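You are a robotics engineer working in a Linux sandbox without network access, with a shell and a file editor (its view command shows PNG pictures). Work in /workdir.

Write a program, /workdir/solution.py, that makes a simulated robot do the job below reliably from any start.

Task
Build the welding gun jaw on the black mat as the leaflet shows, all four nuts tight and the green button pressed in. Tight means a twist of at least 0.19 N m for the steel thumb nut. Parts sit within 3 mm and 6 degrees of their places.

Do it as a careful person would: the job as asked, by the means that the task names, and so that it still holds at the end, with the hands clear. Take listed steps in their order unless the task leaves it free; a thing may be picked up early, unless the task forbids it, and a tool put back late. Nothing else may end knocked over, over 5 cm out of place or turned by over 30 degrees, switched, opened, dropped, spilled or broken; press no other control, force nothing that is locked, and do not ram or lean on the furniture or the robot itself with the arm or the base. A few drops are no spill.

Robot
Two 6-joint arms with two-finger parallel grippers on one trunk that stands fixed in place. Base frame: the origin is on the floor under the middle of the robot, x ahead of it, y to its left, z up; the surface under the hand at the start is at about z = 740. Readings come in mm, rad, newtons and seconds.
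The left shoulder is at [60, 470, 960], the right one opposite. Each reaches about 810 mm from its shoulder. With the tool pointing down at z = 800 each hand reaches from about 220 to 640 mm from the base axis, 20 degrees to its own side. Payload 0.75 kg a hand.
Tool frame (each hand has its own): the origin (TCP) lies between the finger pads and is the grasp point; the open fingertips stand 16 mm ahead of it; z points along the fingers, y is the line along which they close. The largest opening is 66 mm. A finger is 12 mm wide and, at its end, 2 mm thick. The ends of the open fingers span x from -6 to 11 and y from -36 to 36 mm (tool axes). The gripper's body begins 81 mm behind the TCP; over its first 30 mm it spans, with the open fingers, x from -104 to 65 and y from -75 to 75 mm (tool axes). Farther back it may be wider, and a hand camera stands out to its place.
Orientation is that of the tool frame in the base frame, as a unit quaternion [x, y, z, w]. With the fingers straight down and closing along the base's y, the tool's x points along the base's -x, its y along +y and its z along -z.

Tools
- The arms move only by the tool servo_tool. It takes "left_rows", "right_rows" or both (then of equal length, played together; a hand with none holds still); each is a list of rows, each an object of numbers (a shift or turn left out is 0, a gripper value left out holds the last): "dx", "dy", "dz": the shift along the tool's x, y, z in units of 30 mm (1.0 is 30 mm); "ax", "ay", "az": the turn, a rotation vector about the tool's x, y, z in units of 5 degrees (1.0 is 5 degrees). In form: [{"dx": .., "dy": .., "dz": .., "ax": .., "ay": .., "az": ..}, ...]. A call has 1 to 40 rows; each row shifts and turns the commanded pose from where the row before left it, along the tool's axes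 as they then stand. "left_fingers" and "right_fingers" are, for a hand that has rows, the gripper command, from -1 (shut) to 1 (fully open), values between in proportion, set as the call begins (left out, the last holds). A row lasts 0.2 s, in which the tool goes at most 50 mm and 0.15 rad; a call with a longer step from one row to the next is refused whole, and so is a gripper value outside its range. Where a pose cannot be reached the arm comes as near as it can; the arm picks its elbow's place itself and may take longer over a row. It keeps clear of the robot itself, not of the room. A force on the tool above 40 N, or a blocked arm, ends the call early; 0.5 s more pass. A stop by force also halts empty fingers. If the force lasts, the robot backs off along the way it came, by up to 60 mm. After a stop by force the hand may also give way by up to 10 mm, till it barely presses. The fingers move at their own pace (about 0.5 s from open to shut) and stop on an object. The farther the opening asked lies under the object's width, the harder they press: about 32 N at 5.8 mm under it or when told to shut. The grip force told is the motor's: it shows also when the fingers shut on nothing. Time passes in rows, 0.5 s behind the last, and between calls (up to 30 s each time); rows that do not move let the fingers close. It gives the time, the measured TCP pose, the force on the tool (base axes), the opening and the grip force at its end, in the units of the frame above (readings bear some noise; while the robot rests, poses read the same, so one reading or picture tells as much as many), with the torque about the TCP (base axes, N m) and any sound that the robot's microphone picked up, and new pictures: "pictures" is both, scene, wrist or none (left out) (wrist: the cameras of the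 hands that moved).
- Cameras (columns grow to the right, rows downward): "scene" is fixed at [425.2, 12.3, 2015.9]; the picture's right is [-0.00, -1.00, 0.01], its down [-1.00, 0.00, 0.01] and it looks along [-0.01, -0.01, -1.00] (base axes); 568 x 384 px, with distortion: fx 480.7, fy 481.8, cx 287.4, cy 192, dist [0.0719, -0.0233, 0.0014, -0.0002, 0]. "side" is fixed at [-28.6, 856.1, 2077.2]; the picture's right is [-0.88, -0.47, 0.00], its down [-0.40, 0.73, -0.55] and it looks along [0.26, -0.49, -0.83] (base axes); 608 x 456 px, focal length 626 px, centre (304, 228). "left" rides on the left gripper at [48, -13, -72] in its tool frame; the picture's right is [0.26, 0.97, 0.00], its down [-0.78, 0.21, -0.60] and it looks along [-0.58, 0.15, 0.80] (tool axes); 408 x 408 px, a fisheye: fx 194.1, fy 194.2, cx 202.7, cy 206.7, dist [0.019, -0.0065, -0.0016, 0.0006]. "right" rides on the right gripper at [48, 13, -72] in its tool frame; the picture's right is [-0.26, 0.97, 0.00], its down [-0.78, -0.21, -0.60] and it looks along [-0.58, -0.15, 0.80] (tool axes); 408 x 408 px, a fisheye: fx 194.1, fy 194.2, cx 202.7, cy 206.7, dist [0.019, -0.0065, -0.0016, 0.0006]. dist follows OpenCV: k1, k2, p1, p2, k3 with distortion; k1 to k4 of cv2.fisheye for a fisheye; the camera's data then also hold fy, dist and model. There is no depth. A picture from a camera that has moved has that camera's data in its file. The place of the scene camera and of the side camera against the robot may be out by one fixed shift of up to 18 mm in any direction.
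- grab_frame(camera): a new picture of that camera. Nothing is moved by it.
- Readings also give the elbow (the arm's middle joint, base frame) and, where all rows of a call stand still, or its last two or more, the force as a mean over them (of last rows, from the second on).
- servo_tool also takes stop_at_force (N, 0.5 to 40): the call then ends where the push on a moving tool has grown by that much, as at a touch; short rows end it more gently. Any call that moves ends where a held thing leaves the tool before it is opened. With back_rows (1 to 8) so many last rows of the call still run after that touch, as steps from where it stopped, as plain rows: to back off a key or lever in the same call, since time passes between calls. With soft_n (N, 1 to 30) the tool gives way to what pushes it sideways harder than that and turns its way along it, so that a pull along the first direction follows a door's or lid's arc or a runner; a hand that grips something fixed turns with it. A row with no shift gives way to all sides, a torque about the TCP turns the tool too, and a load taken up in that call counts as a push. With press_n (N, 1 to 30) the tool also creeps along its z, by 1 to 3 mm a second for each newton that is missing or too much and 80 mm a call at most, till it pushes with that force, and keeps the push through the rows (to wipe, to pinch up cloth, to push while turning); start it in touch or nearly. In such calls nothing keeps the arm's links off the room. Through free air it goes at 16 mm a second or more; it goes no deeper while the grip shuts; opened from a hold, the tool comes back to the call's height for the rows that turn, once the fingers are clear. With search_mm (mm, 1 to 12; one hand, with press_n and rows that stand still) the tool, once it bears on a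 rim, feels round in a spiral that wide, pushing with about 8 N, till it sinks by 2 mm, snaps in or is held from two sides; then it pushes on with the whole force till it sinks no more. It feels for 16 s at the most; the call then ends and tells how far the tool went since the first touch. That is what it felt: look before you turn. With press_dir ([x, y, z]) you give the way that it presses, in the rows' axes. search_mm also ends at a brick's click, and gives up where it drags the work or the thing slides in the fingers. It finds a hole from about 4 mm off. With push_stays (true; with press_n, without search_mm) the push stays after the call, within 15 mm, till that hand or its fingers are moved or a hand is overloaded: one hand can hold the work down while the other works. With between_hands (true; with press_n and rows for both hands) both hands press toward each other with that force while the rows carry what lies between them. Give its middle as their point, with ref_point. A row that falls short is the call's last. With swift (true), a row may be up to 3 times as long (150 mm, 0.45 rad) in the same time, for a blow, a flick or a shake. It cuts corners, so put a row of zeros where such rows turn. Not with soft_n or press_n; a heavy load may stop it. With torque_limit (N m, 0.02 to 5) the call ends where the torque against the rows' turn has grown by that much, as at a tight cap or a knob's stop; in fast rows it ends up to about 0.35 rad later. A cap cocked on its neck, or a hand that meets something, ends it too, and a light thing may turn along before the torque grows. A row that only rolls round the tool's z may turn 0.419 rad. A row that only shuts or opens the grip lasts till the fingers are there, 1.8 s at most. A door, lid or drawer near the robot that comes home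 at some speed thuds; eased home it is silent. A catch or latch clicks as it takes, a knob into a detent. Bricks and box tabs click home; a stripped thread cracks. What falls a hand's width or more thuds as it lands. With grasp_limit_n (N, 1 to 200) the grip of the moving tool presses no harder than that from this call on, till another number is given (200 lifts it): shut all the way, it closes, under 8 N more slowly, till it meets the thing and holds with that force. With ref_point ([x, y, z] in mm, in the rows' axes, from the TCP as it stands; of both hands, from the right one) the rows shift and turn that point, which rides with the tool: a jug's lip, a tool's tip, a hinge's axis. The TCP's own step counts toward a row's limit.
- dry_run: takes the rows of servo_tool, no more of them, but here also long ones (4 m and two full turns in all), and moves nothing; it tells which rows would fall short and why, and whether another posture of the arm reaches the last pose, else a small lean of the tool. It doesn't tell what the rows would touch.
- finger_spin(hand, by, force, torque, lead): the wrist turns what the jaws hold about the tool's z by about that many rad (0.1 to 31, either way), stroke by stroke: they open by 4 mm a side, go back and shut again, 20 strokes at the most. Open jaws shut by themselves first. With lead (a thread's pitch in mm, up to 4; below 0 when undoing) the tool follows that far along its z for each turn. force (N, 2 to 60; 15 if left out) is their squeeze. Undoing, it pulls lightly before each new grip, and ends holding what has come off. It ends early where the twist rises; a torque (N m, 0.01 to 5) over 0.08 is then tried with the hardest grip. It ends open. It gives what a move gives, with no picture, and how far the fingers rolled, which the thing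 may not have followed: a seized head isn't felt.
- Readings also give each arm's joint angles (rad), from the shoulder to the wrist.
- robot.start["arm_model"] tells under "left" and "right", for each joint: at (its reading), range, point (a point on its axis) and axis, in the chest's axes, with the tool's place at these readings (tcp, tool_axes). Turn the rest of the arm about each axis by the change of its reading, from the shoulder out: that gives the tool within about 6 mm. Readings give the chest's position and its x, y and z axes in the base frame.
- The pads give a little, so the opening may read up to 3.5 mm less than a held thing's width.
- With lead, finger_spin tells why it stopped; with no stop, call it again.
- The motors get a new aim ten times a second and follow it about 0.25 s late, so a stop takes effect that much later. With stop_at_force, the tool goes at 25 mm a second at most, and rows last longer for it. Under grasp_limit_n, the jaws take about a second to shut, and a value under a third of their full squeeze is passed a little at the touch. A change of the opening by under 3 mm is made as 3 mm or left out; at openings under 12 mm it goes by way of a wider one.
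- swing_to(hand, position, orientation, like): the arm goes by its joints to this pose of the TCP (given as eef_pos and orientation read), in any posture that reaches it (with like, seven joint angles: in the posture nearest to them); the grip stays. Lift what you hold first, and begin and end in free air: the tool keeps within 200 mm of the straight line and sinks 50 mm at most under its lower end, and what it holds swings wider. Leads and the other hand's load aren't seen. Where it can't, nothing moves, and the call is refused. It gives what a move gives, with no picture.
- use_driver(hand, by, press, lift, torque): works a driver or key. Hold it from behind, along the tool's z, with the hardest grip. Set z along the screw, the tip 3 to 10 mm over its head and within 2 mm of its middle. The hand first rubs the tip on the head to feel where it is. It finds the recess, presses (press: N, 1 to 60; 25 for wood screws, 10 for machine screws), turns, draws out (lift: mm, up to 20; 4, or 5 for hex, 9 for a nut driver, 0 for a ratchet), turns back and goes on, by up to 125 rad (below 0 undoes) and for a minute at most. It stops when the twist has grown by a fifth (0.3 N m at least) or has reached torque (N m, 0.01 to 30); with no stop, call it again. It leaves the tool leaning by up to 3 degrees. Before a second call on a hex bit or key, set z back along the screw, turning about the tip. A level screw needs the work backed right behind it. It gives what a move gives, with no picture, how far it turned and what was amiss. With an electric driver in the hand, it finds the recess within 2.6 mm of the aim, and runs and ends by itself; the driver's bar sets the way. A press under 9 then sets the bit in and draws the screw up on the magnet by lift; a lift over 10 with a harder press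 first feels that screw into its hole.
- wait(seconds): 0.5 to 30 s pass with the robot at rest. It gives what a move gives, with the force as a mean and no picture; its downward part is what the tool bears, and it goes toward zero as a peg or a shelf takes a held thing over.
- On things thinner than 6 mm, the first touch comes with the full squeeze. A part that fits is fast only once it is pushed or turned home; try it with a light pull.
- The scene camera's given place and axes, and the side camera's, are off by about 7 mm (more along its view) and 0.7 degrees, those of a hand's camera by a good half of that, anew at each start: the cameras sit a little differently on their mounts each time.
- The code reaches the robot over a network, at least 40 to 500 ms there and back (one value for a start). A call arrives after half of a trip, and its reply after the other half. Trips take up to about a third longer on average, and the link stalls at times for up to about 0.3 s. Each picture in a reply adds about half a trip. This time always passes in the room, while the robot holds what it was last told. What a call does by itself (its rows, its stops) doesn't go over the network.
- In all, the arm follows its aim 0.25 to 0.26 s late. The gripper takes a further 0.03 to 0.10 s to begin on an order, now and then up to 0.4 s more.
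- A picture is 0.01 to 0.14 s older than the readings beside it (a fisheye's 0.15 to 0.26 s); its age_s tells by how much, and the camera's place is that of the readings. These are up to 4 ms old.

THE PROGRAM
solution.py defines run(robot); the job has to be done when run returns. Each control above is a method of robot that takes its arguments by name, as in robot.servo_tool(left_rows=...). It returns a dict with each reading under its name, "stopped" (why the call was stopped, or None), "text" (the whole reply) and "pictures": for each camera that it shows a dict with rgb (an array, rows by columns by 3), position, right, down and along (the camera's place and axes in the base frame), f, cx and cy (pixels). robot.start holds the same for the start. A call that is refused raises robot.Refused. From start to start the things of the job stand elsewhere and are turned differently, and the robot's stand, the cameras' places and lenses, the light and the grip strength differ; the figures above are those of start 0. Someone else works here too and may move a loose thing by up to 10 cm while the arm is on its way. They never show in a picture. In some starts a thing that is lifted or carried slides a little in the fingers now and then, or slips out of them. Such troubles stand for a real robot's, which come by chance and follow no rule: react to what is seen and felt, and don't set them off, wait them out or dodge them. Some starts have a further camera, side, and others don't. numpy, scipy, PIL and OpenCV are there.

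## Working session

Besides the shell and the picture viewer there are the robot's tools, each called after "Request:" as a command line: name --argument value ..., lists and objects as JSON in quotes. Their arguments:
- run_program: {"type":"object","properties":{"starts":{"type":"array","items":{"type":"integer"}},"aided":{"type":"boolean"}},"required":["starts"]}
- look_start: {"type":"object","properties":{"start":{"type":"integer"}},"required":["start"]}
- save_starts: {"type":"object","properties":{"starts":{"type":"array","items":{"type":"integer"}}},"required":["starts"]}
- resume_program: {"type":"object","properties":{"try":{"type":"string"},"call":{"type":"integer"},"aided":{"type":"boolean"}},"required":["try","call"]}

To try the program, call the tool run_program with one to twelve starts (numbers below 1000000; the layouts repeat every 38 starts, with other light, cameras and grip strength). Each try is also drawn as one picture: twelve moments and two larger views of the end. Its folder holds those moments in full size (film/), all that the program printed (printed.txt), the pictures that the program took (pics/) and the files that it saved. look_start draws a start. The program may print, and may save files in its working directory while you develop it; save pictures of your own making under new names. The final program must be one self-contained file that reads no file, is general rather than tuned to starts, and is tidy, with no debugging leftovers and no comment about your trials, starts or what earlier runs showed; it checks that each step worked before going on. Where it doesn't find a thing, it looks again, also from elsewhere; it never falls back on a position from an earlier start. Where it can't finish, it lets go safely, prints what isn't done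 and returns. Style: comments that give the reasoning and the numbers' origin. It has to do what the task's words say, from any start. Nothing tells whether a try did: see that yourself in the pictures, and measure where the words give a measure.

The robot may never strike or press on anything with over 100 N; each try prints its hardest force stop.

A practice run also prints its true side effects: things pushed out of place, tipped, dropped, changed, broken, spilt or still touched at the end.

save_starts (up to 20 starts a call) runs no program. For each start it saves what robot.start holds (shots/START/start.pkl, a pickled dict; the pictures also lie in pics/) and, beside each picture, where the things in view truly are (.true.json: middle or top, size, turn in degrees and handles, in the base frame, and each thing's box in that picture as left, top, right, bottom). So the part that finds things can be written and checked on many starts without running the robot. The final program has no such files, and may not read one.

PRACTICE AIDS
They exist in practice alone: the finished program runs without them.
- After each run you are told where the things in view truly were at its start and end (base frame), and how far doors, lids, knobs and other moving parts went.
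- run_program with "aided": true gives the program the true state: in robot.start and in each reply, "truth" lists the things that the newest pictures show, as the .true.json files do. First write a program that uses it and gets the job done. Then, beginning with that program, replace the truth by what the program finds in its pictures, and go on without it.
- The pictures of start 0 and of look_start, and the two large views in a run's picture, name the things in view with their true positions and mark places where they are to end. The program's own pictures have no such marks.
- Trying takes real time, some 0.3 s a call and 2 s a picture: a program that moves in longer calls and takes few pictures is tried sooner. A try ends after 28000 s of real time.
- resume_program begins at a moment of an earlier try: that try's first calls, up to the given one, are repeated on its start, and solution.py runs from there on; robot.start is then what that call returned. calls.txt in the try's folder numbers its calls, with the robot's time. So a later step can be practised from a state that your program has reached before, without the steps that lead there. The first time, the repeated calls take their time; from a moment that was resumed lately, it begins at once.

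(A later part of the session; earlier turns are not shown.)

```bash
cd /workdir && cat src/f_eyes* src/h_planner*
```

```text
# ----------------------------------------------------------------------------------------------
# Following known things in the hand cameras' pictures
# ----------------------------------------------------------------------------------------------
RESTING = spread((0, 0, 0.3), (0.15, 0.15, 0))  # what is open about the height and lean of a thing on a level top
FINGER_KINDS = {side: Kind("finger", shape.pieces) for side, shape in FINGERS.items()}


class Scene(Belief):
    def __init__(self):
        super().__init__()
        self.things, self.views = [], []

    def put(self, kind, T, covariance, parent=None):
        self.things.append(Thing(self, kind, T, covariance, parent))
        return self.things[-1]

    def forget(self, thing):
        self.things.remove(thing)
        self.remove(thing)

    def all(self, *kinds):
        return [thing for thing in self.things if thing.kind in kinds]

    def one(self, kind):
        return next(iter(self.all(kind)), None)

    def take(self, arm, picture):
        """Makes a view of a picture from this arm's camera at its present pose."""
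        view = View(picture)
        view.arm, view.q, view.width, view.frame = arm, arm.q, arm.width, self.snapshot(arm.camera)
        self.screen(view)
        self.views.append(view)
        return view

    def screen(self, view):
        back = inverse(view.arm.camera.local)
        view.screens = [(shape, back @ T, 0.8) for shape, T in view.arm.pieces(view.width)[:3]]

    def drop_views(self):
        """Pictures hold only until something is moved."""
        while self.views:
            self.remove(self.views.pop().frame)

    def sightings(self, view, things, farthest=430, least=6):
        """(view, thing, lines) for those of things that show enough in a view."""
        things = [t for t in things if norm(t.middle - view.eye) < farthest + t.shape.radius]
        tables = [view.lines_of(t.shape, t.T) for t in things]
        tables = [some(lines, norm(lines["points"] - view.eye) < farthest) for lines in tables]
        if not tables:
            return []
        others = [(t.shape, t.T) for t in self.things if t.kind is not MAT]
        seen = view.sees(np.vstack([lines["points"] for lines in tables]), others)
        parts = np.split(seen, np.cumsum([len(lines["points"]) for lines in tables])[:-1])
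        return [(view, t, some(lines, ok)) for t, lines, ok in zip(things, tables, parts) if ok.sum() >= least]

    def fit(self, views, things, width=1.0, **limits):
        """The best match of things to views, or None if none of them shows."""
        sightings = [s for view in views for s in self.sightings(view, [t for t in things if t not in view.used], **limits)]
        if not sightings:
            return None
        match = Match(self, sightings)
        match.search(width)
        return match.refine()

    def calibrate(self, views):
        """Finds a camera's true place on its hand from the fingers' outlines in its pictures."""
        arm = views[0].arm
        for attempt in range(3):
            fingers, sightings = [], []
            for view in views:
                view.screens = []
                pair = [Thing(self, FINGER_KINDS[s], inverse(arm.camera.local) @ pose((0, s * view.width / 2, 0)), np.zeros((6, 6)), view.frame)
                        for s in (1, -1)]
                for finger in pair:
                    # The finger is exactly known on the tool, so against the camera it has the mount's error.
                    against = arm.tool.slopes_against(arm.camera)
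                    lever = arm.tool.T[:3, :3] @ (arm.camera.local @ finger.local)[:3, 3]
                    self.replace(finger, both(arm.camera.T[:3, :3].T) @ carry(lever) @ against)
                    lines = view.lines_of(finger.shape, finger.T)
                    axes = (view.T @ inverse(arm.camera.local))[:3, :3]
                    outward, height = lines["outward"] @ axes, apply(inverse(finger.T), lines["points"])[:, 2]
                    # Only the blade's and the knuckle's outlines stand against the bench.
                    clear = lines["outline"] & ((lines["piece"] == 0) & (height > -30) | (lines["piece"] == 1) & (outward[:, [0, 2]] > 0).all(1))
                    clear[clear] = view.sees(lines["points"][clear], [(f.shape, f.T) for f in pair])
                    sightings.append((view, finger, some(lines, clear)))
                fingers += pair
            match = Match(self, sightings)
            match.search(1.0 + 0.2 * attempt)
            good = match.refine((2.5, 2, 1.5, 1, 0.8, 0.6)).share() > 0.62
            if good:
                match.keep()
                arm.camera.prior = self.P[arm.camera.slot, arm.camera.slot].copy()
            for finger in fingers:
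                self.remove(finger)
            for view in views:
                self.screen(view)
                view.used -= set(fingers)
            if good:
                return match.share()
        return 0

    def steady(self, view, leave_out=()):
        """Corrects a view's pose (and with it the arm's) by the things that are known for sure."""
        things = [t for t in self.things if t.sure and t not in leave_out]
        for width in (1.0, 1.6):
            match = self.fit([view], things, width)
            if match is None:
                return False
            # A thing that has been moved, or is mostly hidden by something unknown, has to stay out of it.
            agreeing = [s for s in match.sightings if match.share(s[1]) > 0.35]
            if match.share() > 0.4 and agreeing:
                if len(agreeing) < len(match.sightings):
                    steps = [step for step, s in zip(match.steps.reshape(-1, 6), match.sightings) if match.share(s[1]) > 0.35]
                    match = Match(self, agreeing)
                    match.steps = np.concatenate(steps)
                    match.lay()
                    match.refine((0.8, 0.6))
                match.keep()
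                return match
        return False


# ----------------------------------------------------------------------------------------------
# Planning: where the gripper has room, how to hold a part, and how to get it from here to there
# ----------------------------------------------------------------------------------------------
def draw_heights(heights, corner, shape, T):
    """Raises a map of 1 mm cells to the upper side of a shape."""
    for piece in shape.pieces:
        if piece.planes is not None:
            cloud = apply(T, np.vstack([piece.skin[:, :3], piece.creases[:, :3], getattr(piece, "corners", piece.skin[:, :3])]))
            low, high = (np.clip(np.rint(end[:2] - corner).astype(int) + pad, 0, heights.shape) for end, pad in ((cloud.min(0), -5), (cloud.max(0), 6)))
            x, y = np.ogrid[low[0]:high[0], low[1]:high[1]]
            top, bottom = np.inf, -np.inf
            for plane in piece.planes:
                n = T[:3, :3] @ plane[:3]
                level = (plane[3] + n @ T[:3, 3] - n[0] * (x + corner[0]) - n[1] * (y + corner[1])) / (n[2] if abs(n[2]) > 1e-4 else 1e-4)
                top, bottom = (np.minimum(top, level), bottom) if n[2] > -1e-4 else (top, np.maximum(bottom, level))
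            cells = heights[low[0]:high[0], low[1]:high[1]]
            np.maximum(cells, np.where(top > bottom, top, 0), out=cells)


class Ground:
    """The height of everything on the bench. Hands come and go straight up and down, so this is all that they can meet."""
    CORNER, SIZE = np.array([100.0, -750]), (850, 1550)

    def __init__(self, things):
        self.heights = np.full(self.SIZE, TABLE, np.float32)
        for shape, T in [(PLATFORM, np.eye(4))] + [(thing.shape, thing.T) for thing in things]:
            draw_heights(self.heights, self.CORNER, shape, T)
        self.grown = {0: self.heights}

    @classmethod
    def cells(cls, points):
        return np.clip(np.rint(points[:, :2] - cls.CORNER).astype(np.int32), 0, np.int32(cls.SIZE) - 1)

    def under(self, points, margin):
        """The greatest height within margin (mm) of each point."""
        if margin not in self.grown:
            self.grown[margin] = cv2.dilate(self.heights, cv2.getStructuringElement(cv2.MORPH_ELLIPSE if margin < 9 else cv2.MORPH_RECT, (2 * margin + 1,) * 2))
        return self.grown[margin][tuple(self.cells(points).T)]

    def wants(self, arm, T, openings):
        """The gripper's points at T, and how much higher each would have to be to clear the ground."""
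        blade = FINGERS[1].cloud[FINGERS[1].cloud[:, 2] > -25]
        blades = apply(T, np.vstack([(blade + Y * opening / 2) * (1, side, 1) for opening in openings for side in (1, -1)]))
        rest = np.vstack([apply(U, shape.cloud) for shape, U in arm.pieces(max(openings))])
        rest = apply(T, rest[rest[:, 2] <= -25])
        # The blades are placed by sight to a millimetre or two; the rest of the gripper is known less well.
        return np.vstack([blades, rest]), np.r_[self.under(blades, 2) + 0.8 - blades[:, 2], self.under(rest, 7) + 5 - rest[:, 2]]

    def rise(self, arm, T):
        """How much higher than T the hand, with what it holds, has to be to travel safely."""
        points = [apply(U, shape.cloud[::3]) for shape, U in arm.pieces(OPEN) + arm.pieces(OPEN / 3)[:2]]
        points += [apply(arm.held.local, arm.held.shape.cloud[::2])] if arm.held else []
        points = apply(T, np.vstack(points))
        return (self.under(points, 13) + 18 - points[:, 2]).max()

    def route(self, arm, T):
        """Joint readings that take the hand up, across by its joints, and down to T."""
        lifts = np.maximum([self.rise(arm, U) for U in (arm.T, T)], 0.0)
        for _ in range(12):
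            ends = [arm.within_reach(shifted(U, Z * lift)) for U, lift in zip((arm.T, T), lifts)]
            first, last = (arm.tool.readings_for(end) for end in ends)
            shares = np.linspace(0, 1, int((abs(last - first) * (2, 2, 2, 1, 1, 1)).max() / 0.125) + 2)
            across = first + shares[:, None] * (last - first)
            wanted = max(self.rise(arm, arm.tool.truly(q)) for q in across)
            if wanted < 3:
                down = [arm.tool.readings_for(arm.within_reach(shifted(T, Z * lift))) for lift in np.linspace(lifts[1], 0, int(lifts[1] / 25) + 2)]
                return arm.line(ends[0], step=25) + list(across[1:]) + down[1:]
            heights = np.array([end[2, 3] for end in ends])
            lifts += np.maximum(heights.min() + min(wanted, 40) + 3 - heights, 0)
        raise Trouble("no way is clear for the hand")


def grips_of(kind):
    """Every way to hold a kind of thing: the tool's pose in the thing's frame, the width, and a cost."""
    pinches = kind.grips
    if kind.profile:
        z0, z1, width = max(kind.profile, key=lambda step: step[2])
        pinches = [((0, 0, z), width) for z in ((z1 - 8, (z0 + z1) / 2) if z1 - z0 > 15 else ((z0 + z1) / 2,))]
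    found = []
    for rank, (point, width) in enumerate(pinches):
        for lean in np.arange(-180, 180, 7.5) if kind.profile else np.arange(-52.5, 53, 7.5):
            for turn in (0,) if kind.profile else (0, np.pi):
                for depth in (9, 6.5, 4, 2):  # how far the fingertips reach past the point
                    T = pose(point, rot(Y * lean * DEG) @ DOWN @ rot(Z * turn)) @ pose((-PAD_X, 0, depth - TIP_Z))
                    hand = np.vstack([FINGERS[s].cloud[::2] + s * Y * (width / 2 + 2) for s in (1, -1)])
                    if kind.profile or not kind.shape.sunk(apply(T, hand), -1.2).any():
                        found.append((T, width, 0.06 * rank + 0.25 * (1 - depth / 9) ** 2))
    return dict(zip(("T", "width", "cost"), map(np.array, zip(*found))))


def look_alikes(kind, T):
    """The poses in which a thing takes up the same room as at T, including any flipped over."""
    if not kind.profile:
        return np.array([T, T @ flat_pose(0, 0, 0, np.pi)] if kind.two_faced else [T])
    axis = T[:3, 2]
    if abs(axis[2]) < 0.95:  # a lying part is taken with the fingers level
        side = unit(np.cross(Z, axis))
        T, turns = pose(T[:3, 3], np.c_[np.cross(side, axis), side, axis]), (0, 180)
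    else:
        turns = range(0, 360, 15)
    flips = [np.eye(4), pose(Z * kind.height, rot(Y * np.pi))][:1 + kind.two_faced]
    return np.array([T @ flip @ flat_pose(0, 0, 0, turn * DEG) for flip in flips for turn in turns])


class Stop:
    """One pose of a part on its way, with the cost of each grip there.

    lift: how far the part has to move straight up or down here. drop: how far above it may be let go.
    fussy: the cost of leaning the tool by 45 degrees.
    """

    def __init__(self, kind, T, lift=30, drop=0, fussy=0.25, cost=0.0):
        self.T, self.poses, self.lift, self.drop, self.fussy, self.cost = T, look_alikes(kind, T), lift, drop, fussy, cost

    def rate(self, arms, grips, grace=0):
        """Costs by arm, grip and look-alike, from the joints' ranges alone; grace (mm and degrees) eases the limits."""
        self.arms, self.grips, self.grace, self.checked = arms, grips, grace, {}
        self.tools = self.poses @ grips["T"][:, None]
        lifted = self.tools + np.outer(np.r_[Z * self.lift, 0], (0, 0, 0, 1))
        lean = np.arccos(np.clip(-self.tools[..., 2, 2], -1, 1))
        costs = []
        for arm in arms:
            slack = np.minimum(arm.tool.slack(self.tools), arm.tool.slack(lifted))
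            cost = self.cost + self.fussy * (lean / (45 * DEG)) ** 2 + 0.3 * np.exp(-np.maximum(slack, 0) / (7 * DEG))
            cost += 0.02 * abs(arm.tool.solve(self.tools)[..., 5])
            costs.append(np.where((slack > (1.5 - grace) * DEG) & (lean < (56 + 2 * grace) * DEG), cost, np.inf))
        self.costs = np.array(costs)
        self.best = self.costs.min(-1)

    def check(self, a, g, judge):
        """Finds the best look-alike for which arm a with grip g truly has room."""
        if (a, g) in self.checked:
            return False
        best = (np.inf, None)
        for k in np.argsort(self.costs[a, g]):
            if self.costs[a, g, k] >= best[0]:
                break
            extra, choice = judge(self.arms[a], self.tools[g, k], self.grips["width"][g], self.drop + self.grace)
            if self.costs[a, g, k] + extra < best[0]:
                best = (self.costs[a, g, k] + extra, dict(choice, tool=self.tools[g, k], part=self.poses[k]))
        self.best[a, g], self.checked[a, g] = best
        return True


class Planner:
    """Plans for one part in the scene as it now is."""
    GRIPS = {}

    def __init__(self, scene, arms, thing):
        self.scene, self.arms, self.thing, self.kind = scene, arms, thing, thing.kind
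        others = [other for other in scene.things if other is not thing]
        self.loose = [other for other in others if other.kind in SMALL and not other.built]
        self.ground, self.fixed = Ground(others), Ground([other for other in others if other not in self.loose])
        if self.kind not in self.GRIPS:
            self.GRIPS[self.kind] = grips_of(self.kind)

    def judge(self, arm, T, width, drop):
        """The cost of the gripper's surroundings at T, with the opening, the rise and the small parts to clear away first."""
        best = (np.inf, {})
        for cost, opening in ((0, min(width + 16, OPEN)), (0.15, width + 7)):
            if self.fixed.wants(arm, T, (width, opening))[1].max() <= drop:
                points, wanted = self.ground.wants(arm, T, (width, opening))
                hits = points[wanted > drop, :2]
                blockers = {min(self.loose, key=lambda other: norm(other.middle[:2] - hit) - other.shape.radius) for hit in hits[::1 + len(hits) // 8]}
                rise = float(np.clip(wanted.max(), 0, drop))
                cost += 1.5 * len(blockers) + 0.025 * rise
                if cost < best[0]:
                    best = (cost, dict(opening=opening, rise=rise, blockers=blockers))
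                if best[0] < 0.15:
                    break
        return best

    def riders(self, T):
        """The loose small parts that are on, in or under the way of this part at pose T."""
        heights = np.zeros(Ground.SIZE, np.float32)
        draw_heights(heights, Ground.CORNER, self.kind.shape, T)
        cloud = apply(T, self.kind.shape.cloud)
        found = []
        for other in self.loose:
            covered = heights[tuple(Ground.cells(other.cloud).T)] > 0
            beneath = cloud[norm(cloud[:, :2] - other.middle[:2]) < other.shape.radius + 3, 2].min(initial=np.inf)
            if covered.mean() > 0.1 and other.cloud[:, 2].max() > beneath - 2:
                found.append(other)
        return found

    def spots(self, near):
        """Stops on bare wood not far from near: for each way to lie, the best for each arm and for a change of arms."""
        kind, free = self.kind, np.zeros(Ground.SIZE, np.uint8)
        cv2.fillConvexPoly(free, np.rint(self.scene.bench[:, 1::-1] - Ground.CORNER[::-1]).astype(np.int32), 1)
        free &= self.ground.heights < TABLE + 0.5
        for place in self.scene.unknown:
            cv2.circle(free, tuple(map(int, place[1::-1] - Ground.CORNER[::-1])), 12, 0, -1)
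        room = cv2.distanceTransform(free, cv2.DIST_L2, 5)
        cells = np.argwhere(room[::10, ::10] > 26) * 10
        places = cells + Ground.CORNER
        reach = np.array([norm(places - arm.tool.shoulder[:2]) for arm in self.arms])
        awkward = np.maximum(reach - 540, 0) + 2 * np.maximum(340 - reach, 0) + np.maximum(290 - places[:, 0], 0)
        roomy = np.minimum(room[tuple(cells.T)], 75) - 0.08 * norm(places - near[:2])
        stops = []
        for R in kind.rests[:1] if kind is CYLINDER else kind.rests:
            upright = kind.profile and abs(R[2, 2]) > 0.99
            for yaw in (0,) if upright else np.arange(0, 180 if kind.two_faced else 360, 22.5) * DEG:
                T = kind.resting(rot(Z * yaw) @ R, 0, 0, TABLE)
                T = shifted(T, -apply(T, kind.grips[0][0] if kind.grips else kind.shape.middle) * (1, 1, 0))
                outline = apply(T, kind.shape.cloud[::1 + len(kind.shape.cloud) // 120])[:, :2]
                clear = room[tuple(Ground.cells((places[:, None] + outline).reshape(-1, 2)).T)].reshape(len(places), -1).min(1)
                worth = np.where(clear > 12, roomy + np.minimum(clear, 30), -np.inf)
                for best in {np.argmax(worth - cost) for cost in (*awkward, awkward.max(0))}:
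                    if clear[best] > 12:
                        stops.append(Stop(kind, shifted(T, np.r_[places[best], 0]), drop=4, cost=0.002 * (105 - worth[best])))
        return stops

    def plan(self, goals, between=(), grips=None, arms=None):
        """The first leg (arm, grip, start, end, cost of all legs) of the cheapest way to one of goals, or None.

        Only the stops on the way that looks cheapest are checked for room, until one holds.
        """
        held, arms, grips = grips is not None, arms or self.arms, grips or self.GRIPS[self.kind]
        stops = [Stop(self.kind, self.thing.T)] + list(goals) + list(between)
        for stop in stops:
            stop.rate(arms, grips, 4 * held)  # a grip never turns out quite as planned, and has to be lived with
        if held:
            stops[0].best[:], stops[0].checked[0, 0] = 0, {}
        while True:
            table = np.array([stop.best.ravel() for stop in stops])
            spent, ways = np.r_[0, np.full(len(stops) - 1, np.inf)], [[] for _ in stops]
            for _ in range(4):
                sources = (spent[:, None] + table).argmin(0)
                totals = (spent[:, None] + table).min(0) + np.tile(grips["cost"], len(arms)) + 1 + table
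                better = [(k, totals[k].argmin()) for k in range(1, len(stops)) if totals[k].min() < spent[k] - 1e-9]
                for k, total, way in [(k, totals[k, c], ways[sources[c]] + [(sources[c], k, *divmod(c, len(grips["cost"])))]) for k, c in better]:
                    spent[k], ways[k] = total, way
            goal = 1 + spent[1:1 + len(goals)].argmin() if goals else 0
            if not ways[goal]:
                return None
            if not any(stops[k].check(a, g, self.judge) for *ends, a, g in ways[goal] for k in ends):
                _, end, a, g = ways[goal][0]
                return {"arm": arms[a], "width": grips["width"][g], "seen at": stops[0].T, "start": stops[0].checked[a, g],
                        "stop": stops[end], "end": stops[end].checked[a, g], "cost": spent[goal]}
```

```bash
cd /workdir && cat src/i_hands* src/j_build*
```

```text
# ----------------------------------------------------------------------------------------------
# Looking, travelling, picking up and putting down
# ----------------------------------------------------------------------------------------------
class Lost(Trouble):
    """A part is not where it was believed to be."""

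    def __init__(self, thing):
        super().__init__(f"the {thing.kind.name} is not where it was")
        self.kind, self.place = thing.kind, thing.middle


def leaning(lean, towards, looks):
    """The tool pointing down with its camera looking along azimuth looks, then leaned towards an azimuth."""
    return rot(np.array([np.sin(towards), -np.cos(towards), 0]) * lean) @ rot(Z * looks) @ DOWN


def azimuth(v):
    return np.arctan2(v[1], v[0])


class Hands:
    def __init__(self, robot):
        self.scene = Finder()
        self.arms = [Arm(robot, self.scene, side) for side in ("left", "right")]
        self.busy = None  # the arm that is over the bench; the other one is parked

    def ground(self, arm):
        return Ground([thing for thing in self.scene.things if thing is not arm.held])

    def home(self, arm):
        return pose((330, 640 * arm.sign, 1000), DOWN)

    def park(self):
        if self.busy:
            arm, self.busy = self.busy, None
            arm.follow(self.ground(arm).route(arm, self.home(arm)), opening=OPEN)
            arm.swing(arm.q)

    def travel(self, arm, T, ground=None, **options):
        """Goes to T, or as near above it as is safe."""
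        if self.busy is not arm:
            self.park()
        self.busy, ground = arm, ground or self.ground(arm)
        T = arm.within_reach(shifted(T, Z * max(ground.rise(arm, T), 0)))
        return arm.follow(ground.route(arm, T), 32 if arm.held else 45, **options)

    def look(self, arm, unsure=None):
        """Learns from the picture of the arm's last move, or from a new one."""
        if arm.side not in (arm.reply.get("pictures") or {}):
            arm.follow([], picture=True)
        view = self.scene.take(arm, arm.reply["pictures"].pop(arm.side))
        view.steadied = self.scene.steady(view, (arm.held, unsure))
        if arm.held:
            self.track(arm.held, [view])
        return view

    def glance(self, arm, unsure=None):
        view = self.look(arm, unsure)
        self.scene.drop_views()
        return view

    def track(self, thing, views, least=0.45):
        """Fits one thing to pictures, allowing for more if it isn't where it should be. Gives the share of lines found."""
        for widen in (0, 1):
            if widen:
                thing.loosen(about_middle(thing.kind, thing.local, thing.wobble(2.5, 4)))
            match = self.scene.fit(views, [thing], least=3)
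            if match is None:
                return 0
            if match.share() > 0.7 or widen and match.share() > least:
                match.keep()
                return match.share()
        return 0

    def viewpoint(self, arm, place, turn, back=45, height=60):
        """A pose from which the camera sees a place at a slant between the open fingers, turned so far from the arm's line."""
        towards = azimuth(arm.radial(place))
        lean = np.arcsin(np.clip((norm((place - arm.tool.shoulder)[:2]) - back - 550) / HAND, 0, 0.55))
        way = np.array([np.cos(towards + turn), np.sin(towards + turn), 0])
        position = place + height * Z - back * way
        position[0] = max(position[0], 270)
        return pose(position, leaning(lean, towards, towards + turn))

    def nearest_arm(self, place):
        """The busy arm if it reaches well enough."""
        return min(self.arms, key=lambda arm: max(norm((place - arm.tool.shoulder)[:2]), 640) + 10 * (arm is not self.busy) + 0.01 * norm(place - arm.tool.shoulder))

    def examine(self, thing):
        """Looks at a loose thing from two sides, to be sure of what it is and how it lies."""
        scene, arm = self.scene, self.nearest_arm(thing.middle)
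        thing.sure, ground = False, self.ground(arm)
        small = thing.kind in SMALL
        scene.drop_views()
        for turn in (35 * DEG, -35 * DEG)[::1 if arm.q[5] < 0 else -1]:
            self.travel(arm, self.viewpoint(arm, thing.middle, turn, 45, 60 if small else 100), ground, picture=True, opening=OPEN)
            self.look(arm)
        found = scene.confirm(thing) if small else self.track(thing, scene.views, 0.55)
        scene.drop_views()
        if not found:
            raise self.lose(thing)
        thing.sure = True

    def stations(self, arm, again=False):
        """Rows of views that cover the bench: some looking ahead, and one back towards the robot.

        A second round stands between the places of the first and also looks farther out.
        """
        ys = np.array((620, 480, 340, 200, 60) if arm.sign > 0 else (-400, -240, -80)) - 70 * again
        rows = ((410, 0, 28), (520, 22, 28), (600, 35, 20), (350, 0, None)) if again else ((370, 0, 28), (540, 22, 28), (330, 0, None))
        for row, (x, lean, turn) in enumerate(rows):
            for i, y in enumerate(ys[::(-1) ** row]):
                towards = azimuth(arm.radial(np.array([x, y, 0])))
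                looks = (-1) ** (i + again) * turn * DEG if turn else towards - arm.sign * (150 - 45 * (i % 2)) * DEG
                yield arm.within_reach(pose((x, y, 885), leaning(lean * DEG, towards, looks)))

    def search(self, kind, near=None):
        """Looks for a lacking part: round where it last was, then all over the bench, then closely at all that is unexplained."""
        scene, known = self.scene, len(self.scene.all(kind))
        rounds = [[(arm, T) for arm in self.arms for T in self.stations(arm, True)]]
        if near is not None:
            arm = self.nearest_arm(near)
            places = [near + rot(Z * azimuth(arm.radial(near))) @ (x, y, 0) for x, y in ((-70, -65), (-70, 65), (0, 0), (50, 65), (50, -65))]
            rounds.insert(0, [(arm, self.viewpoint(arm, place, turn * DEG, 30, 125)) for place, turn in zip(places, (25, -25, 0, -35, 35))])
        for stations in rounds:
            scene.drop_views()
            ground = Ground(scene.things)
            for arm, T in stations:
                self.travel(arm, T, ground, picture=True, opening=OPEN)
                self.look(arm)
            relief = Relief(scene.views)
            scene.find_small(relief) if kind in SMALL else scene.find_large(kind, relief, scene.views)
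            scene.drop_views()
            if len(scene.all(kind)) > known:
                return scene.all(kind)[-1]
        for place in scene.unknown[:12] if kind in SMALL else ():
            thing = scene.put(kind, kind.resting(np.eye(3), *place[:2], place[2] - 8), scene.LOOSE)
            try:
                self.examine(thing)
                return thing
            except Lost:
                continue
        raise Trouble(f"the {kind.name} was not found")

    def lose(self, thing):
        self.scene.drop_views()
        self.scene.forget(thing)
        return Lost(thing)

    def grasp(self, thing, leg):
        """Closes the fingers on a thing as a leg of a plan says."""
        arm, start = leg["arm"], leg["start"]
        grip = inverse(leg["seen at"]) @ start["tool"]
        self.travel(arm, thing.T @ grip, picture=True, opening=start["opening"])
        if not self.track(thing, [self.look(arm, thing)], 0.5):
            raise self.lose(thing)
        self.scene.drop_views()
        if norm(thing.T[:3, 3] - leg["seen at"][:3, 3]) > 8:
            raise Trouble(f"the {thing.kind.name} has moved")
        arm.follow(arm.line(shifted(thing.T @ grip, 8 * Z), thing.T @ grip), 12, picture=True, free=False)
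        self.glance(arm)
        miss = gap(arm.T, thing.T @ grip)[:3] @ arm.T[:3, :3]
        if (abs(miss) > (1.5, 2.5, 1.0)).any():
            arm.follow(arm.line(thing.T @ grip), 12, free=False)
        arm.servo([{}] * 3, opening=0)
        if not -3.5 < arm.width - leg["width"] < 2.5:
            trouble = Trouble(f"the fingers shut to {arm.width:.0f} mm on the {thing.kind.name}")
            arm.servo([{}] * 2, opening=start["opening"])
            raise trouble
        self.take_hold(arm, thing)

    def take_hold(self, arm, thing):
        """The pads have centred the thing and squared it to themselves; the rest of its pose stays as seen."""
        arm.held, arm.tool.payload, thing.sure = thing, thing.kind.mass, False
        thing.hang_on(arm.tool)
        thing.loosen(about_middle(thing.kind, thing.local, spread((0.5, 3, 0.5), (3, 1, 3))))
        R, point = thing.local[:3, :3], np.array([PAD_X, 0, TIP_Z - 5])
        if thing.kind.profile:
            centre = thing.local[:3, 3] + R[:, 2] * (R[:, 2] @ (point - thing.local[:3, 3]))
            square = [R[:, 2]]
        else:
            centre = min((apply(thing.local, pinch) for pinch, _ in thing.kind.grips), key=lambda pinch: norm(pinch - point))
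            square = sorted(R.T, key=lambda axis: abs(axis[1]))[:2]
        J = np.zeros((1 + len(square), len(self.scene.P)))
        J[:, thing.slot] = [carry(centre - thing.local[:3, 3])[1]] + [np.r_[0, 0, 0, np.cross(axis, Y)] for axis in square]
        self.scene.observe(J, -np.r_[centre[1], np.array(square)[:, 1]], np.r_[0.3, [0.7 * DEG] * len(square)])

    def held_grip(self, arm):
        """The grip as it has turned out, in the form that the planner takes."""
        thing = arm.held
        if thing.kind.profile:
            side = thing.local[1, :3]
            thing.local = thing.local @ flat_pose(0, 0, 0, np.arctan2(-side[0], side[1]))
        return dict(T=inverse(thing.local)[None], width=np.array([arm.width + 1]), cost=np.zeros(1))

    def let_go(self, arm, opening, parent=None):
        thing, arm.held, arm.tool.payload = arm.held, None, 0.0
        thing.hang_on(parent)
        arm.servo([{}] * 3, opening=opening)
        arm.droop[:] = 0
        return thing

    def put_down(self, arm, end):
        thing = arm.held
        target = lambda: end["part"] @ inverse(thing.local)
        self.travel(arm, target(), picture=True)
        self.glance(arm)
        arm.follow(arm.line(shifted(target(), (6 + end["rise"]) * Z), shifted(target(), (end["rise"] - 0.5) * Z)), 10, free=False)
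        self.let_go(arm, end["opening"])
        thing.reset(end["part"], about_middle(thing.kind, end["part"], RESTING + spread((2, 2, 0.5), (0, 0, 3))))
        arm.follow(arm.line(shifted(arm.T, 25 * Z)), 15, free=False)


# ----------------------------------------------------------------------------------------------
# Building: the leaflet's steps, and fitting a held part over its studs
# ----------------------------------------------------------------------------------------------
class Seat:
    """A part's place in the base plate's frame. gates: the heights at which a close fit begins on the way
    down. drop: how far the part may slide by itself, if the gripper has no room. tips: how it is
    expected to tip until the handle plate holds it down. on: the tipping seat that it lies on."""

    def __init__(self, kind, xy, z, gates, drop=0, tips=None, on=None):
        self.kind, self.T, self.gates, self.drop, self.tips, self.on = kind, flat_pose(*xy, z), gates, drop, tips, on
        self.thing = None

    @property
    def tipped(self):
        if self.on:
            return self.on.thing.local @ inverse(self.on.T)
        return np.eye(4) if self.tips is None else self.tips

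    @property
    def steady(self):
        return self.on is None and self.tips is None and self.kind not in (CYLINDER, PIN)


def tipping(edge, towards, degrees):
    """The motion of something that tips over an edge of what it lies on."""
    return pose(edge, rot(unit(np.cross(Z, towards)) * degrees * DEG)) @ pose(-np.array(edge))


def leaflet_steps():
    A, B, P, C = STUDS.values()
    between = np.add(A, B) / 2
    sleeves = 38.0  # the tops of the bush and the sleeves, 30 mm on the plate's 8
    # Both arms are heavier at their tubes, and tip as far as their holes' play or the mat lets them.
    straight = Seat(STRAIGHT, A, 14, [sleeves], 1, tipping((112.5, 0, 14), X, 4))
    hooked = Seat(HOOKED, P, 14, [sleeves], 1, tipping((142, 59, 14), (0.92, 0.38, 0), 6.5))
    return [Seat(BUSH, P, 8, [STUD_TOP], 25), Seat(SLEEVE, A, 8, [STUD_TOP], 25), Seat(SLEEVE, B, 8, [STUD_TOP], 25),
            Seat(WHITE_WASHER, P, 8, [sleeves], 12), Seat(STRIP, between, 8, [sleeves], 5), straight, hooked,
            Seat(WHITE_WASHER, P, 32, [sleeves], 2, on=hooked), Seat(STRIP, between, 32, [sleeves], 2, on=straight),
            Seat(CYLINDER, C, 8, [STUD_TOP], 1), Seat(SPACER, C, 20, [STUD_TOP], 25), Seat(PIN, LEVER_HOLE, 14, [28, 20], 2),
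            Seat(TOP, A, 38, [STUD_TOP], 1), Seat(BROWN_WASHER, A, 46, [STUD_TOP], 8), Seat(BROWN_WASHER, B, 46, [STUD_TOP], 8),
            Seat(NUT, A, 51, [STUD_TOP]), Seat(NUT, B, 51, [STUD_TOP]), Seat(NUT, P, 46, [STUD_TOP]), Seat(NUT, C, 46, [STUD_TOP]),
            Seat(BUTTON, BUTTON_HOLE, 39, [46])]


class Fitting:
    """Brings a held part down to its seat."""

    def __init__(self, builder, arm, seat, end):
        self.builder, self.arm, self.seat, self.end, self.base, self.thing = builder, arm, seat, end, builder.base, arm.held
        self.twin = inverse(builder.seat_stop(seat).T) @ end["part"]  # which of its look-alikes the part is held as
        self.gate = seat.gates[0]
        self.grip = self.thing.local

    @property
    def place(self):
        """Where the part belongs, in the base plate's frame. The rod's eye and the pin go where the lever truly is."""
        T, scene = self.seat.T, self.builder.scene
        lever = lambda: apply(scene.one(HOOKED).local, (0, 50, 6))
        if self.seat.kind is CYLINDER:
            T = T @ flat_pose(0, 0, 0, azimuth(lever() - T[:3, 3]))
        if self.seat.kind is PIN:
            T = flat_pose(*(lever() if self.gate < 25 else apply(scene.one(CYLINDER).local, (125, 0, 20)))[:2], T[2, 3])
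        return T @ self.twin

    @property
    def miss(self):
        return gap(self.place, inverse(self.base.T) @ self.thing.T)

    @property
    def height(self):
        """Of the part's lowest face, at the hole that is nearest to the fingers."""
        return self.seat.T[2, 3] + (apply(inverse(self.base.T) @ self.thing.T, self.key) - apply(self.place, self.key))[2]

    @property
    def key(self):
        return np.array({STRAIGHT: (95, 0, 0), TOP: (55, 45, 0)}.get(self.seat.kind, (0, 0, 0)), float)

    def target(self, height, aside=(0, 0), turn=0):
        """The tool's pose for the part at this height. If a touch has tilted it in the pads, the tool doesn't follow."""
        wanted = self.base.T @ shifted(self.place, np.r_[aside, height - self.seat.T[2, 3]]) @ flat_pose(0, 0, 0, turn)
        tool = wanted @ inverse(self.grip)
        tool = nudged(tool, gap(tool @ self.thing.local, wanted) * (0, 0, 0, 0, 0, not self.seat.kind.profile))
        return shifted(tool, apply(wanted, self.key) - apply(tool @ self.thing.local, self.key))

    def look(self, touched=True):
        arm, thing, scene = self.arm, self.thing, self.builder.scene
        thing.loosen(about_middle(thing.kind, thing.local, thing.wobble(0.3, 0.7)))
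        if touched:
            self.base.loosen(Builder.JOSTLED)
        view = self.builder.look(arm)
        for kind in {CYLINDER: (HOOKED,), PIN: (HOOKED, CYLINDER)}.get(thing.kind, ()):
            scene.one(kind).loosen(spread(0.2, (0.3, 0.3, 0.3 + 0.5 * touched)))
            self.builder.track(scene.one(kind), [view])
        scene.drop_views()
        if not touched:
            self.grip = thing.local

    def go(self, *heights, step=20.0, pace=8, touched=True):
        self.arm.follow(self.arm.line(*map(self.target, heights), step=step), pace, picture=True, free=not touched)
        self.look(touched)

    def wobble(self, height):
        """Rubs the part round on the rim in a spiral, turning it a little to and fro, so that it drops in."""
        turns = np.arange(14) * np.pi / 4
        circle = np.minimum(1 + turns / 2, 3)[:, None] * np.c_[np.cos(turns), np.sin(turns)]
        twists = np.sin(1.5 * turns) * (0.8 * DEG if self.seat.kind in (STRIP, STRAIGHT, TOP) else 0)
        poses = [self.target(height, aside, twist) for aside, twist in zip(circle, twists)] + [self.target(height)]
        self.arm.follow([self.arm.tool.readings_for(T) for T in poses], picture=True, free=False)
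        self.look()

    def approach(self):
        self.builder.travel(self.arm, self.target(self.gate + 4), picture=True)
        self.look(False)
        if self.gate < STUD_TOP and self.seat.kind not in (PIN, BUTTON):
            self.go(STUD_TOP + 5, pace=12, touched=False)

    def enter(self, gate):
        """Gets the part past the rim at a gate."""
        self.gate = gate
        for attempt in range(8):
            self.go(*(gate + above for above in ((9, 3) if gate == self.seat.gates[0] else (2,))), touched=gate != self.seat.gates[0])
            depth = 8 if self.seat.on else 5  # the arm pushes with about 1.5 N for each mm that it falls short
            self.go(gate - depth, step=2, pace=3)
            if self.height > gate - 2.2:
                self.wobble(gate - depth + 1)
            if self.height <= gate - 2.2:
                return
        raise Trouble(f"the {self.seat.kind.name} does not go on")

    def lower(self):
        goal = self.seat.T[2, 3] + self.end["rise"]
        for attempt in range(4):
            if self.height < goal + 1.5:
                return
            self.wobble(max(self.height - 5, goal - 2)) if attempt % 2 else self.go(goal - 1, step=5, pace=6)


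class Builder(Hands):
    JOSTLED = spread((0.8, 0.8, 0), (0, 0, 0.4))  # the base plate lies loose, and any touch may shift it

    def __init__(self, robot):
        super().__init__(robot)
        self.seats = leaflet_steps()

    @property
    def base(self):
        return self.scene.one(BASE)

    def survey(self):
        scene = self.scene
        for arm in self.arms:
            arm.swing(arm.tool.solve(self.home(arm)))
        for arm in self.arms:
            for T in self.stations(arm):
                q = arm.tool.readings_for(T)
                arm.follow(np.linspace(arm.q, q, int(abs(q - arm.q).max() / 0.12) + 2)[1:], picture=True, opening=OPEN)
                scene.take(arm, arm.reply["pictures"].pop(arm.side))
            arm.swing(arm.tool.solve(self.home(arm)))
            views = [view for view in scene.views if view.arm is arm]
            arm.wood = wood_colour(views)
            scene.calibrate(views[:2])
        if not scene.find_furniture():
            raise Trouble("the base plate was not found")
        scene.find_small(Relief(scene.views))
        scene.drop_views()

    def seat_stop(self, seat):
        lift = (STUD_TOP if seat.kind not in (PIN, BUTTON) else seat.gates[0]) + 6 - seat.T[2, 3]
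        raised = apply(seat.tipped, seat.T[:3, 3])[2] - seat.T[2, 3] + 1 if seat.on else 0
        return Stop(seat.kind, self.base.T @ shifted(seat.T, raised * Z), lift, seat.drop, 1.5)

    def carry(self, thing, seat=None):
        """Takes a part one leg towards its seat, or (with no seat) out of the way; a part that hinders this goes first.

        Parts go by way of the bench where they have to be turned over or change hands.
        """
        self.examine(thing)
        planner = Planner(self.scene, self.arms, thing)
        goals = [self.seat_stop(seat)] if seat else planner.spots(thing.middle)
        riders = [] if thing.kind in SMALL else planner.riders(thing.T) + planner.riders(goals[0].T)
        if riders:
            return self.carry(riders[0])
        leg = planner.plan(goals)
        if seat and (not leg or leg["cost"] > 2.3):
            leg = planner.plan(goals, planner.spots((thing.middle + self.base.middle) / 2))
        if not leg:
            raise Trouble(f"there is no way to move the {thing.kind.name}")
        blockers = leg["start"]["blockers"] | leg["end"]["blockers"]
        if blockers and seat:
            return self.carry(min(blockers, key=lambda other: norm(other.middle - thing.middle)))
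        arm, last = leg["arm"], seat and leg["stop"] is goals[0]
        self.grasp(thing, leg)
        arm.follow(arm.line(shifted(arm.T, 35 * Z)), 15, picture=True, free=False)
        self.glance(arm)
        grip = self.held_grip(arm)
        onward = planner.plan([self.seat_stop(seat) if last else leg["stop"]], (), grip, [arm])
        if onward and last:
            return self.fit(arm, seat, onward["end"])
        onward = onward or planner.plan(planner.spots(thing.middle), (), grip, [arm])
        self.put_down(arm, onward["end"])

    def fill(self, seat):
        """Works at one step of the leaflet until it is done."""
        last_seen = {}
        for _ in range(12):
            try:
                spare = [thing for thing in self.scene.all(seat.kind) if not thing.built]
                nearest = min(spare, key=lambda thing: norm(thing.middle - self.base.middle), default=None)
                if last_seen:
                    self.search(*last_seen.popitem())
                else:
                    self.carry(nearest or self.search(seat.kind), seat)
            except Lost as lost:
                last_seen[lost.kind] = lost.place
            if seat.thing:
                return

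    def fit(self, arm, seat, end):
        fitting = Fitting(self, arm, seat, end)
        fitting.approach()
        for gate in seat.gates:
            fitting.enter(gate)
        fitting.lower()
        place = seat.tipped @ fitting.place
        thing = self.let_go(arm, end["opening"], self.base)
        thing.reset(place, about_middle(thing.kind, place, thing.wobble((0.4, 0.4, 1.5), 1 if seat.steady else 1.5)), self.base)
        self.base.loosen(4 * self.JOSTLED)
        arm.follow(arm.line(shifted(arm.T, 25 * Z)), 15, picture=True, free=False)
        self.track(thing, [self.look(arm, thing)])
        self.scene.drop_views()
        seat.thing, thing.built, thing.sure = thing, True, seat.steady
```

```bash
cd /workdir && cat dv.py x4.py mk.py ck.py lg.sh mo.py
```

```text
# dev harness: logs, overlays, checkpoints for resume
import pickle,time,os,re,sys,traceback,glob,copyreg
np.set_printoptions(precision=2,suppress=True,linewidth=170)
KINDS={k.name:k for k in list(globals().values()) if isinstance(k,Kind)}
class Dev:
    calls=0;n=0;B=None;log=None;t=0
def say(*a):
    if Dev.log is None: Dev.log=open('log.txt','w')
    print(f'[{Dev.calls} {Dev.t:.0f}s]',*a,file=Dev.log,flush=True)
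def extra(r): return ' | '.join(l for l in r['text'].split('\n') if not re.match(r'(left|right|chest|time)[_ :]',l))
def d6(v): return np.r_[v[:3],v[3:]/DEG]
class Counted:
    def __init__(s,r): s.r=r;s.start=r.start;s.Refused=r.Refused
    def __getattr__(s,n):
        def f(**k):
            if n!='dry_run': Dev.calls+=1
            r=getattr(s.r,n)(**k);Dev.t=r.get('time',Dev.t)
            if extra(r) or r.get('stopped'): say('   REPLY',n,r.get('stopped'),extra(r)[:400])
            return r
        return f
class PK(pickle.Pickler):
    def persistent_id(s,o):
        if isinstance(o,Kind) and o.name in KINDS: return('k',o.name)
        if isinstance(o,Shape):
            for k in KINDS.values():
                if k.shape is o: return('s',k.name)
        if isinstance(o,Counted): return('r',0)
        if isinstance(o,type) and globals().get(o.__name__) is o and o.__module__==Kind.__module__: return('c',o.__name__)
        if o is Tool.Errors: return('e',0)
class UP(pickle.Unpickler):
    def persistent_load(s,p):
        return {'k':lambda:KINDS[p[1]],'s':lambda:KINDS[p[1]].shape,'r':lambda:s.robot,'c':lambda:globals()[p[1]],'e':lambda:Tool.Errors}[p[0]]()
def checkpoint(B,tag=''):
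    for a in B.arms: a.reply={k:v for k,v in a.reply.items() if k!='pictures'}
    B.scene.answers=None
    PK(open(f'ck_{Dev.calls}_{Dev.t:.1f}.pkl','wb')).dump((B,Dev.calls,[[round(x,3) for x in B.last['%s_joint angles'%h]] for h in('left','right')] if hasattr(B,'last') else None));say('CHECKPOINT',tag)
def restore(robot):
    t=robot.start['time']
    if t<1: return None
    fs=sorted(glob.glob(f'/workdir/runs/*/ck_*_{t:.1f}.pkl'),key=os.path.getmtime)
    if not fs:
        fs=sorted(glob.glob(f'/workdir/runs/*/ck_*.pkl'),key=lambda f:abs(float(f[:-4].split('_')[-1])-t))[:6]
    best=None
    for f in fs:
        u=UP(open(f,'rb'));u.robot=robot;B,c,_=u.load();e=sum(abs(a.angles(robot.start)-a.q).sum() for a in B.arms)
        if best is None or e<=best[0]: best=(e,B,c,f)
    e,B,Dev.calls,f=best;say('restored',f,e)
    upgrade(B)
    for a in B.arms: a.read(robot.start)
    return B
def overlay(S,v,tag=''):
    im=cv2.resize(v.rgb,None,fx=2,fy=2,interpolation=cv2.INTER_CUBIC)
    for _,t,L in S.sightings(v,S.things,least=1):
        for p in v.pixels(L['points'])[::2]: cv2.circle(im,tuple(np.round(((p+.5)*2-.5)*4).astype(int)),3,(0,255,0) if t is v.arm.held else (255,0,255),-1,cv2.LINE_AA,2)
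    cv2.imwrite(f'o{Dev.n:03d}.jpg',im[...,::-1],[cv2.IMWRITE_JPEG_QUALITY,80]);Dev.n+=1
def spy(cls,name,after=None,before=None):
    f=getattr(cls,name)
    def g(self,*a,**k):
        if before: before(self,*a,**k)
        t=time.process_time();r=f(self,*a,**k)
        if after: after(self,r,time.process_time()-t,*a,**k)
        return r
    setattr(cls,name,g)
def _look(s,v,dt,arm,unsure=None):
    m=v.steadied;say(f'   o{Dev.n} {arm.side[0]}',m and f'{m.share():.2f} s{m.surprise():.1f} n{len(m.sightings)}',f'F{arm.force} w{arm.width:.1f} z{arm.T[2,3]:.0f}',f'cpu{dt:.1f}');overlay(s.scene,v)
spy(Hands,'look',_look)
spy(Hands,'track',lambda s,r,dt,t,*a:(r<.7) and say(f'   track {t.kind.name} {r:.2f}'))
def _plan(s,r,dt,goals,between=(),grips=None,arms=None):
    if not r: return say(f'  plan NONE cpu{dt:.1f}')
    f=lambda e:f"tilt {np.arccos(-e['tool'][2,2])/DEG:.0f} q6 {r['arm'].tool.solve(e['tool'])[5]/DEG:.0f} open {e['opening']:.0f} rise {e['rise']:.1f} {[b.kind.name for b in e['blockers']] or ''}" if e else ''
    say(f"  plan {r['arm'].side} cost {r['cost']:.2f} {f(r['start'])} -> {'GOAL' if r['stop'] in goals else 'spot'} {r['stop'].T[:3,3].round()} {f(r['end'])} cpu{dt:.1f}")
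spy(Planner,'plan',_plan)
spy(Finder,'confirm',lambda s,r,dt,t:say('  confirm',r,t.middle.round(),[(k.name.split()[1],round(float(m)),round(float(sh),2),round(np.arccos(T[2,2])/DEG)) for m,sh,k,T in s.answers],f'cpu{dt:.1f}'))
spy(Hands,'take_hold',lambda s,r,dt,a,t:say(f'  hold w{a.width:.1f} mid',apply(t.local,t.shape.middle)))
def _follow(s,r,dt,path,*a,**k):
    if len(path): Dev.moves.append(dict(side=s.side,path=np.array(path),q=s.q,cmd=s.tool.solve(s.aim),lean=s.lean.copy(),f=s.force,free=k.get('free',True),held=s.held and s.held.kind.name,call=Dev.calls,learned=s.learned+s.droop))
Dev.moves=[]
spy(Arm,'follow',_follow)
spy(Builder,'fit',lambda s,r,dt,a,seat,end:seat.thing and say('  RESULT',seat.thing.local[:3,3]-seat.T[:3,3],'tilt',(np.arccos(min(1,abs(seat.thing.local[2,2])))/DEG).round(1),'base',s.base.T[:2,3],round(heading(s.base.T)/DEG,1)))
spy(Hands,'search',lambda s,r,dt,*a:say('  found',r.kind.name,r.middle.round()),lambda s,k,near=None:say('  SEARCH',k.name,near))
def start(robot):
    robot=Counted(robot);B=restore(robot)
    if B is None:
        B=Builder(robot);B.survey();say([(t.kind.name.split()[-1],t.middle.round().tolist()) for t in B.scene.things],'LACK',[k.name for k in B.scene.lacking(MOVABLE)]);checkpoint(B,'survey')
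    Dev.B=B;return B
def run(robot):
    try: main(robot)
    except Exception: say(traceback.format_exc());print(traceback.format_exc()[-200:]);Dev.B and checkpoint(Dev.B,'fail')
    pickle.dump(Dev.moves,open('moves.pkl','wb'))
def truths(B,arm=None,names=None):
    out=[]
    for a in [B.busy or B.arms[0]]:
        for t in a.reply.get('truth') or []:
            if isinstance(t,dict) and norm((np.array(t['centre'])-B.base.middle)[:2])<170 and t not in out: out.append(t)
    for t in out:
        if names is None or names in t['name']: say('    TRUE',t['name'],apply(inverse(B.base.T),t['centre']).round(1),'yaw',t['yaw'],'tilt',t['tilt'],'foot/top',np.array(t['foot_top_z'])-742.3)

def upgrade(B):
    for a in B.arms: a.tool.__dict__.setdefault('payload',0.)
    for old,new in zip(B.seats,leaflet_steps()):
        t=old.thing;old.__dict__.clear();old.__dict__.update(new.__dict__);old.thing=t
    B.seats[7].on=B.seats[6];B.seats[8].on=B.seats[5]
spy(Builder,'fit',lambda s,r,dt,a,seat,end:truths(s,names=seat.kind.name.split()[-1] if seat.kind not in(STRAIGHT,HOOKED) else seat.kind.name.split()[0]))
spy(Fitting,'look',lambda s,r,dt,*a:say(f'     gate {s.gate} h {s.height:.1f} miss',d6(s.miss)[[0,1,3,4,5]]))
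spy(Fitting,'wobble',None,lambda s,h:say('     wobble'))
def main(robot):
    B=start(robot)
    for seat in B.seats[:15]:
        if seat.thing: continue
        say('SEAT',seat.kind.name)
        B.fill(seat);checkpoint(B,seat.kind.name)
"""python3 mk.py exp_file  -> solution.py = src/* + exp_file"""
import glob,sys,runpy
src=''.join(open(f).read() for f in sorted(glob.glob('/workdir/src/*.py')))
for f in sys.argv[1:]: src+='\n\n'+open(f).read()
open('/workdir/solution.py','w').write(src)
runpy.run_path('/workdir/solution.py')['run'];print('built')
"""from ck import * ; B=load('013_start20',call) : offline access to a checkpoint with the present sources"""
import glob,os
os.environ.setdefault('OPENBLAS_NUM_THREADS','1')
exec(compile(''.join(open(f).read() for f in sorted(glob.glob('/workdir/src/*.py')))+open('/workdir/dv.py').read(),'all','exec'))
import sys as _s;Dev.log=_s.stdout
import vis
def load(run,call=None):
    fs=sorted(glob.glob(f'/workdir/runs/{run}*/ck_{call or "*"}_*.pkl'),key=lambda f:int(f.split('ck_')[1].split('_')[0]))
    u=UP(open(fs[-1],'rb'));u.robot=None;B=u.load()[0];upgrade(B);return B
#!/bin/bash
# lg.sh run [tail] [all]
f=$(ls -d runs/$1*|head -1)/log.txt
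if [ -z "$3" ]; then grep -v '^\[[0-9]* [0-9]*s\]    o' $f | grep -v '^    \|~~~' | cut -c1-190 | tail -${2:-60}; else cut -c1-190 $f | tail -$2; fi
import sys,cv2,vis,glob
# mo.py run "3 4 5" [x0 x1 y0 y1] [cols]
run=glob.glob('runs/'+sys.argv[1]+'*')[0];c=list(map(int,sys.argv[3].split())) if len(sys.argv)>3 else [200,620,100,520]
ims=[]
for k in sys.argv[2].split():
    im=cv2.imread(f'{run}/o{int(k):03d}.jpg')[c[2]:c[3],c[0]:c[1],::-1].copy();cv2.putText(im,k,(4,16),0,.6,(255,255,0),2);ims.append(im)
vis.save('a',vis.mont(ims,int(sys.argv[4]) if len(sys.argv)>4 else 4))
```

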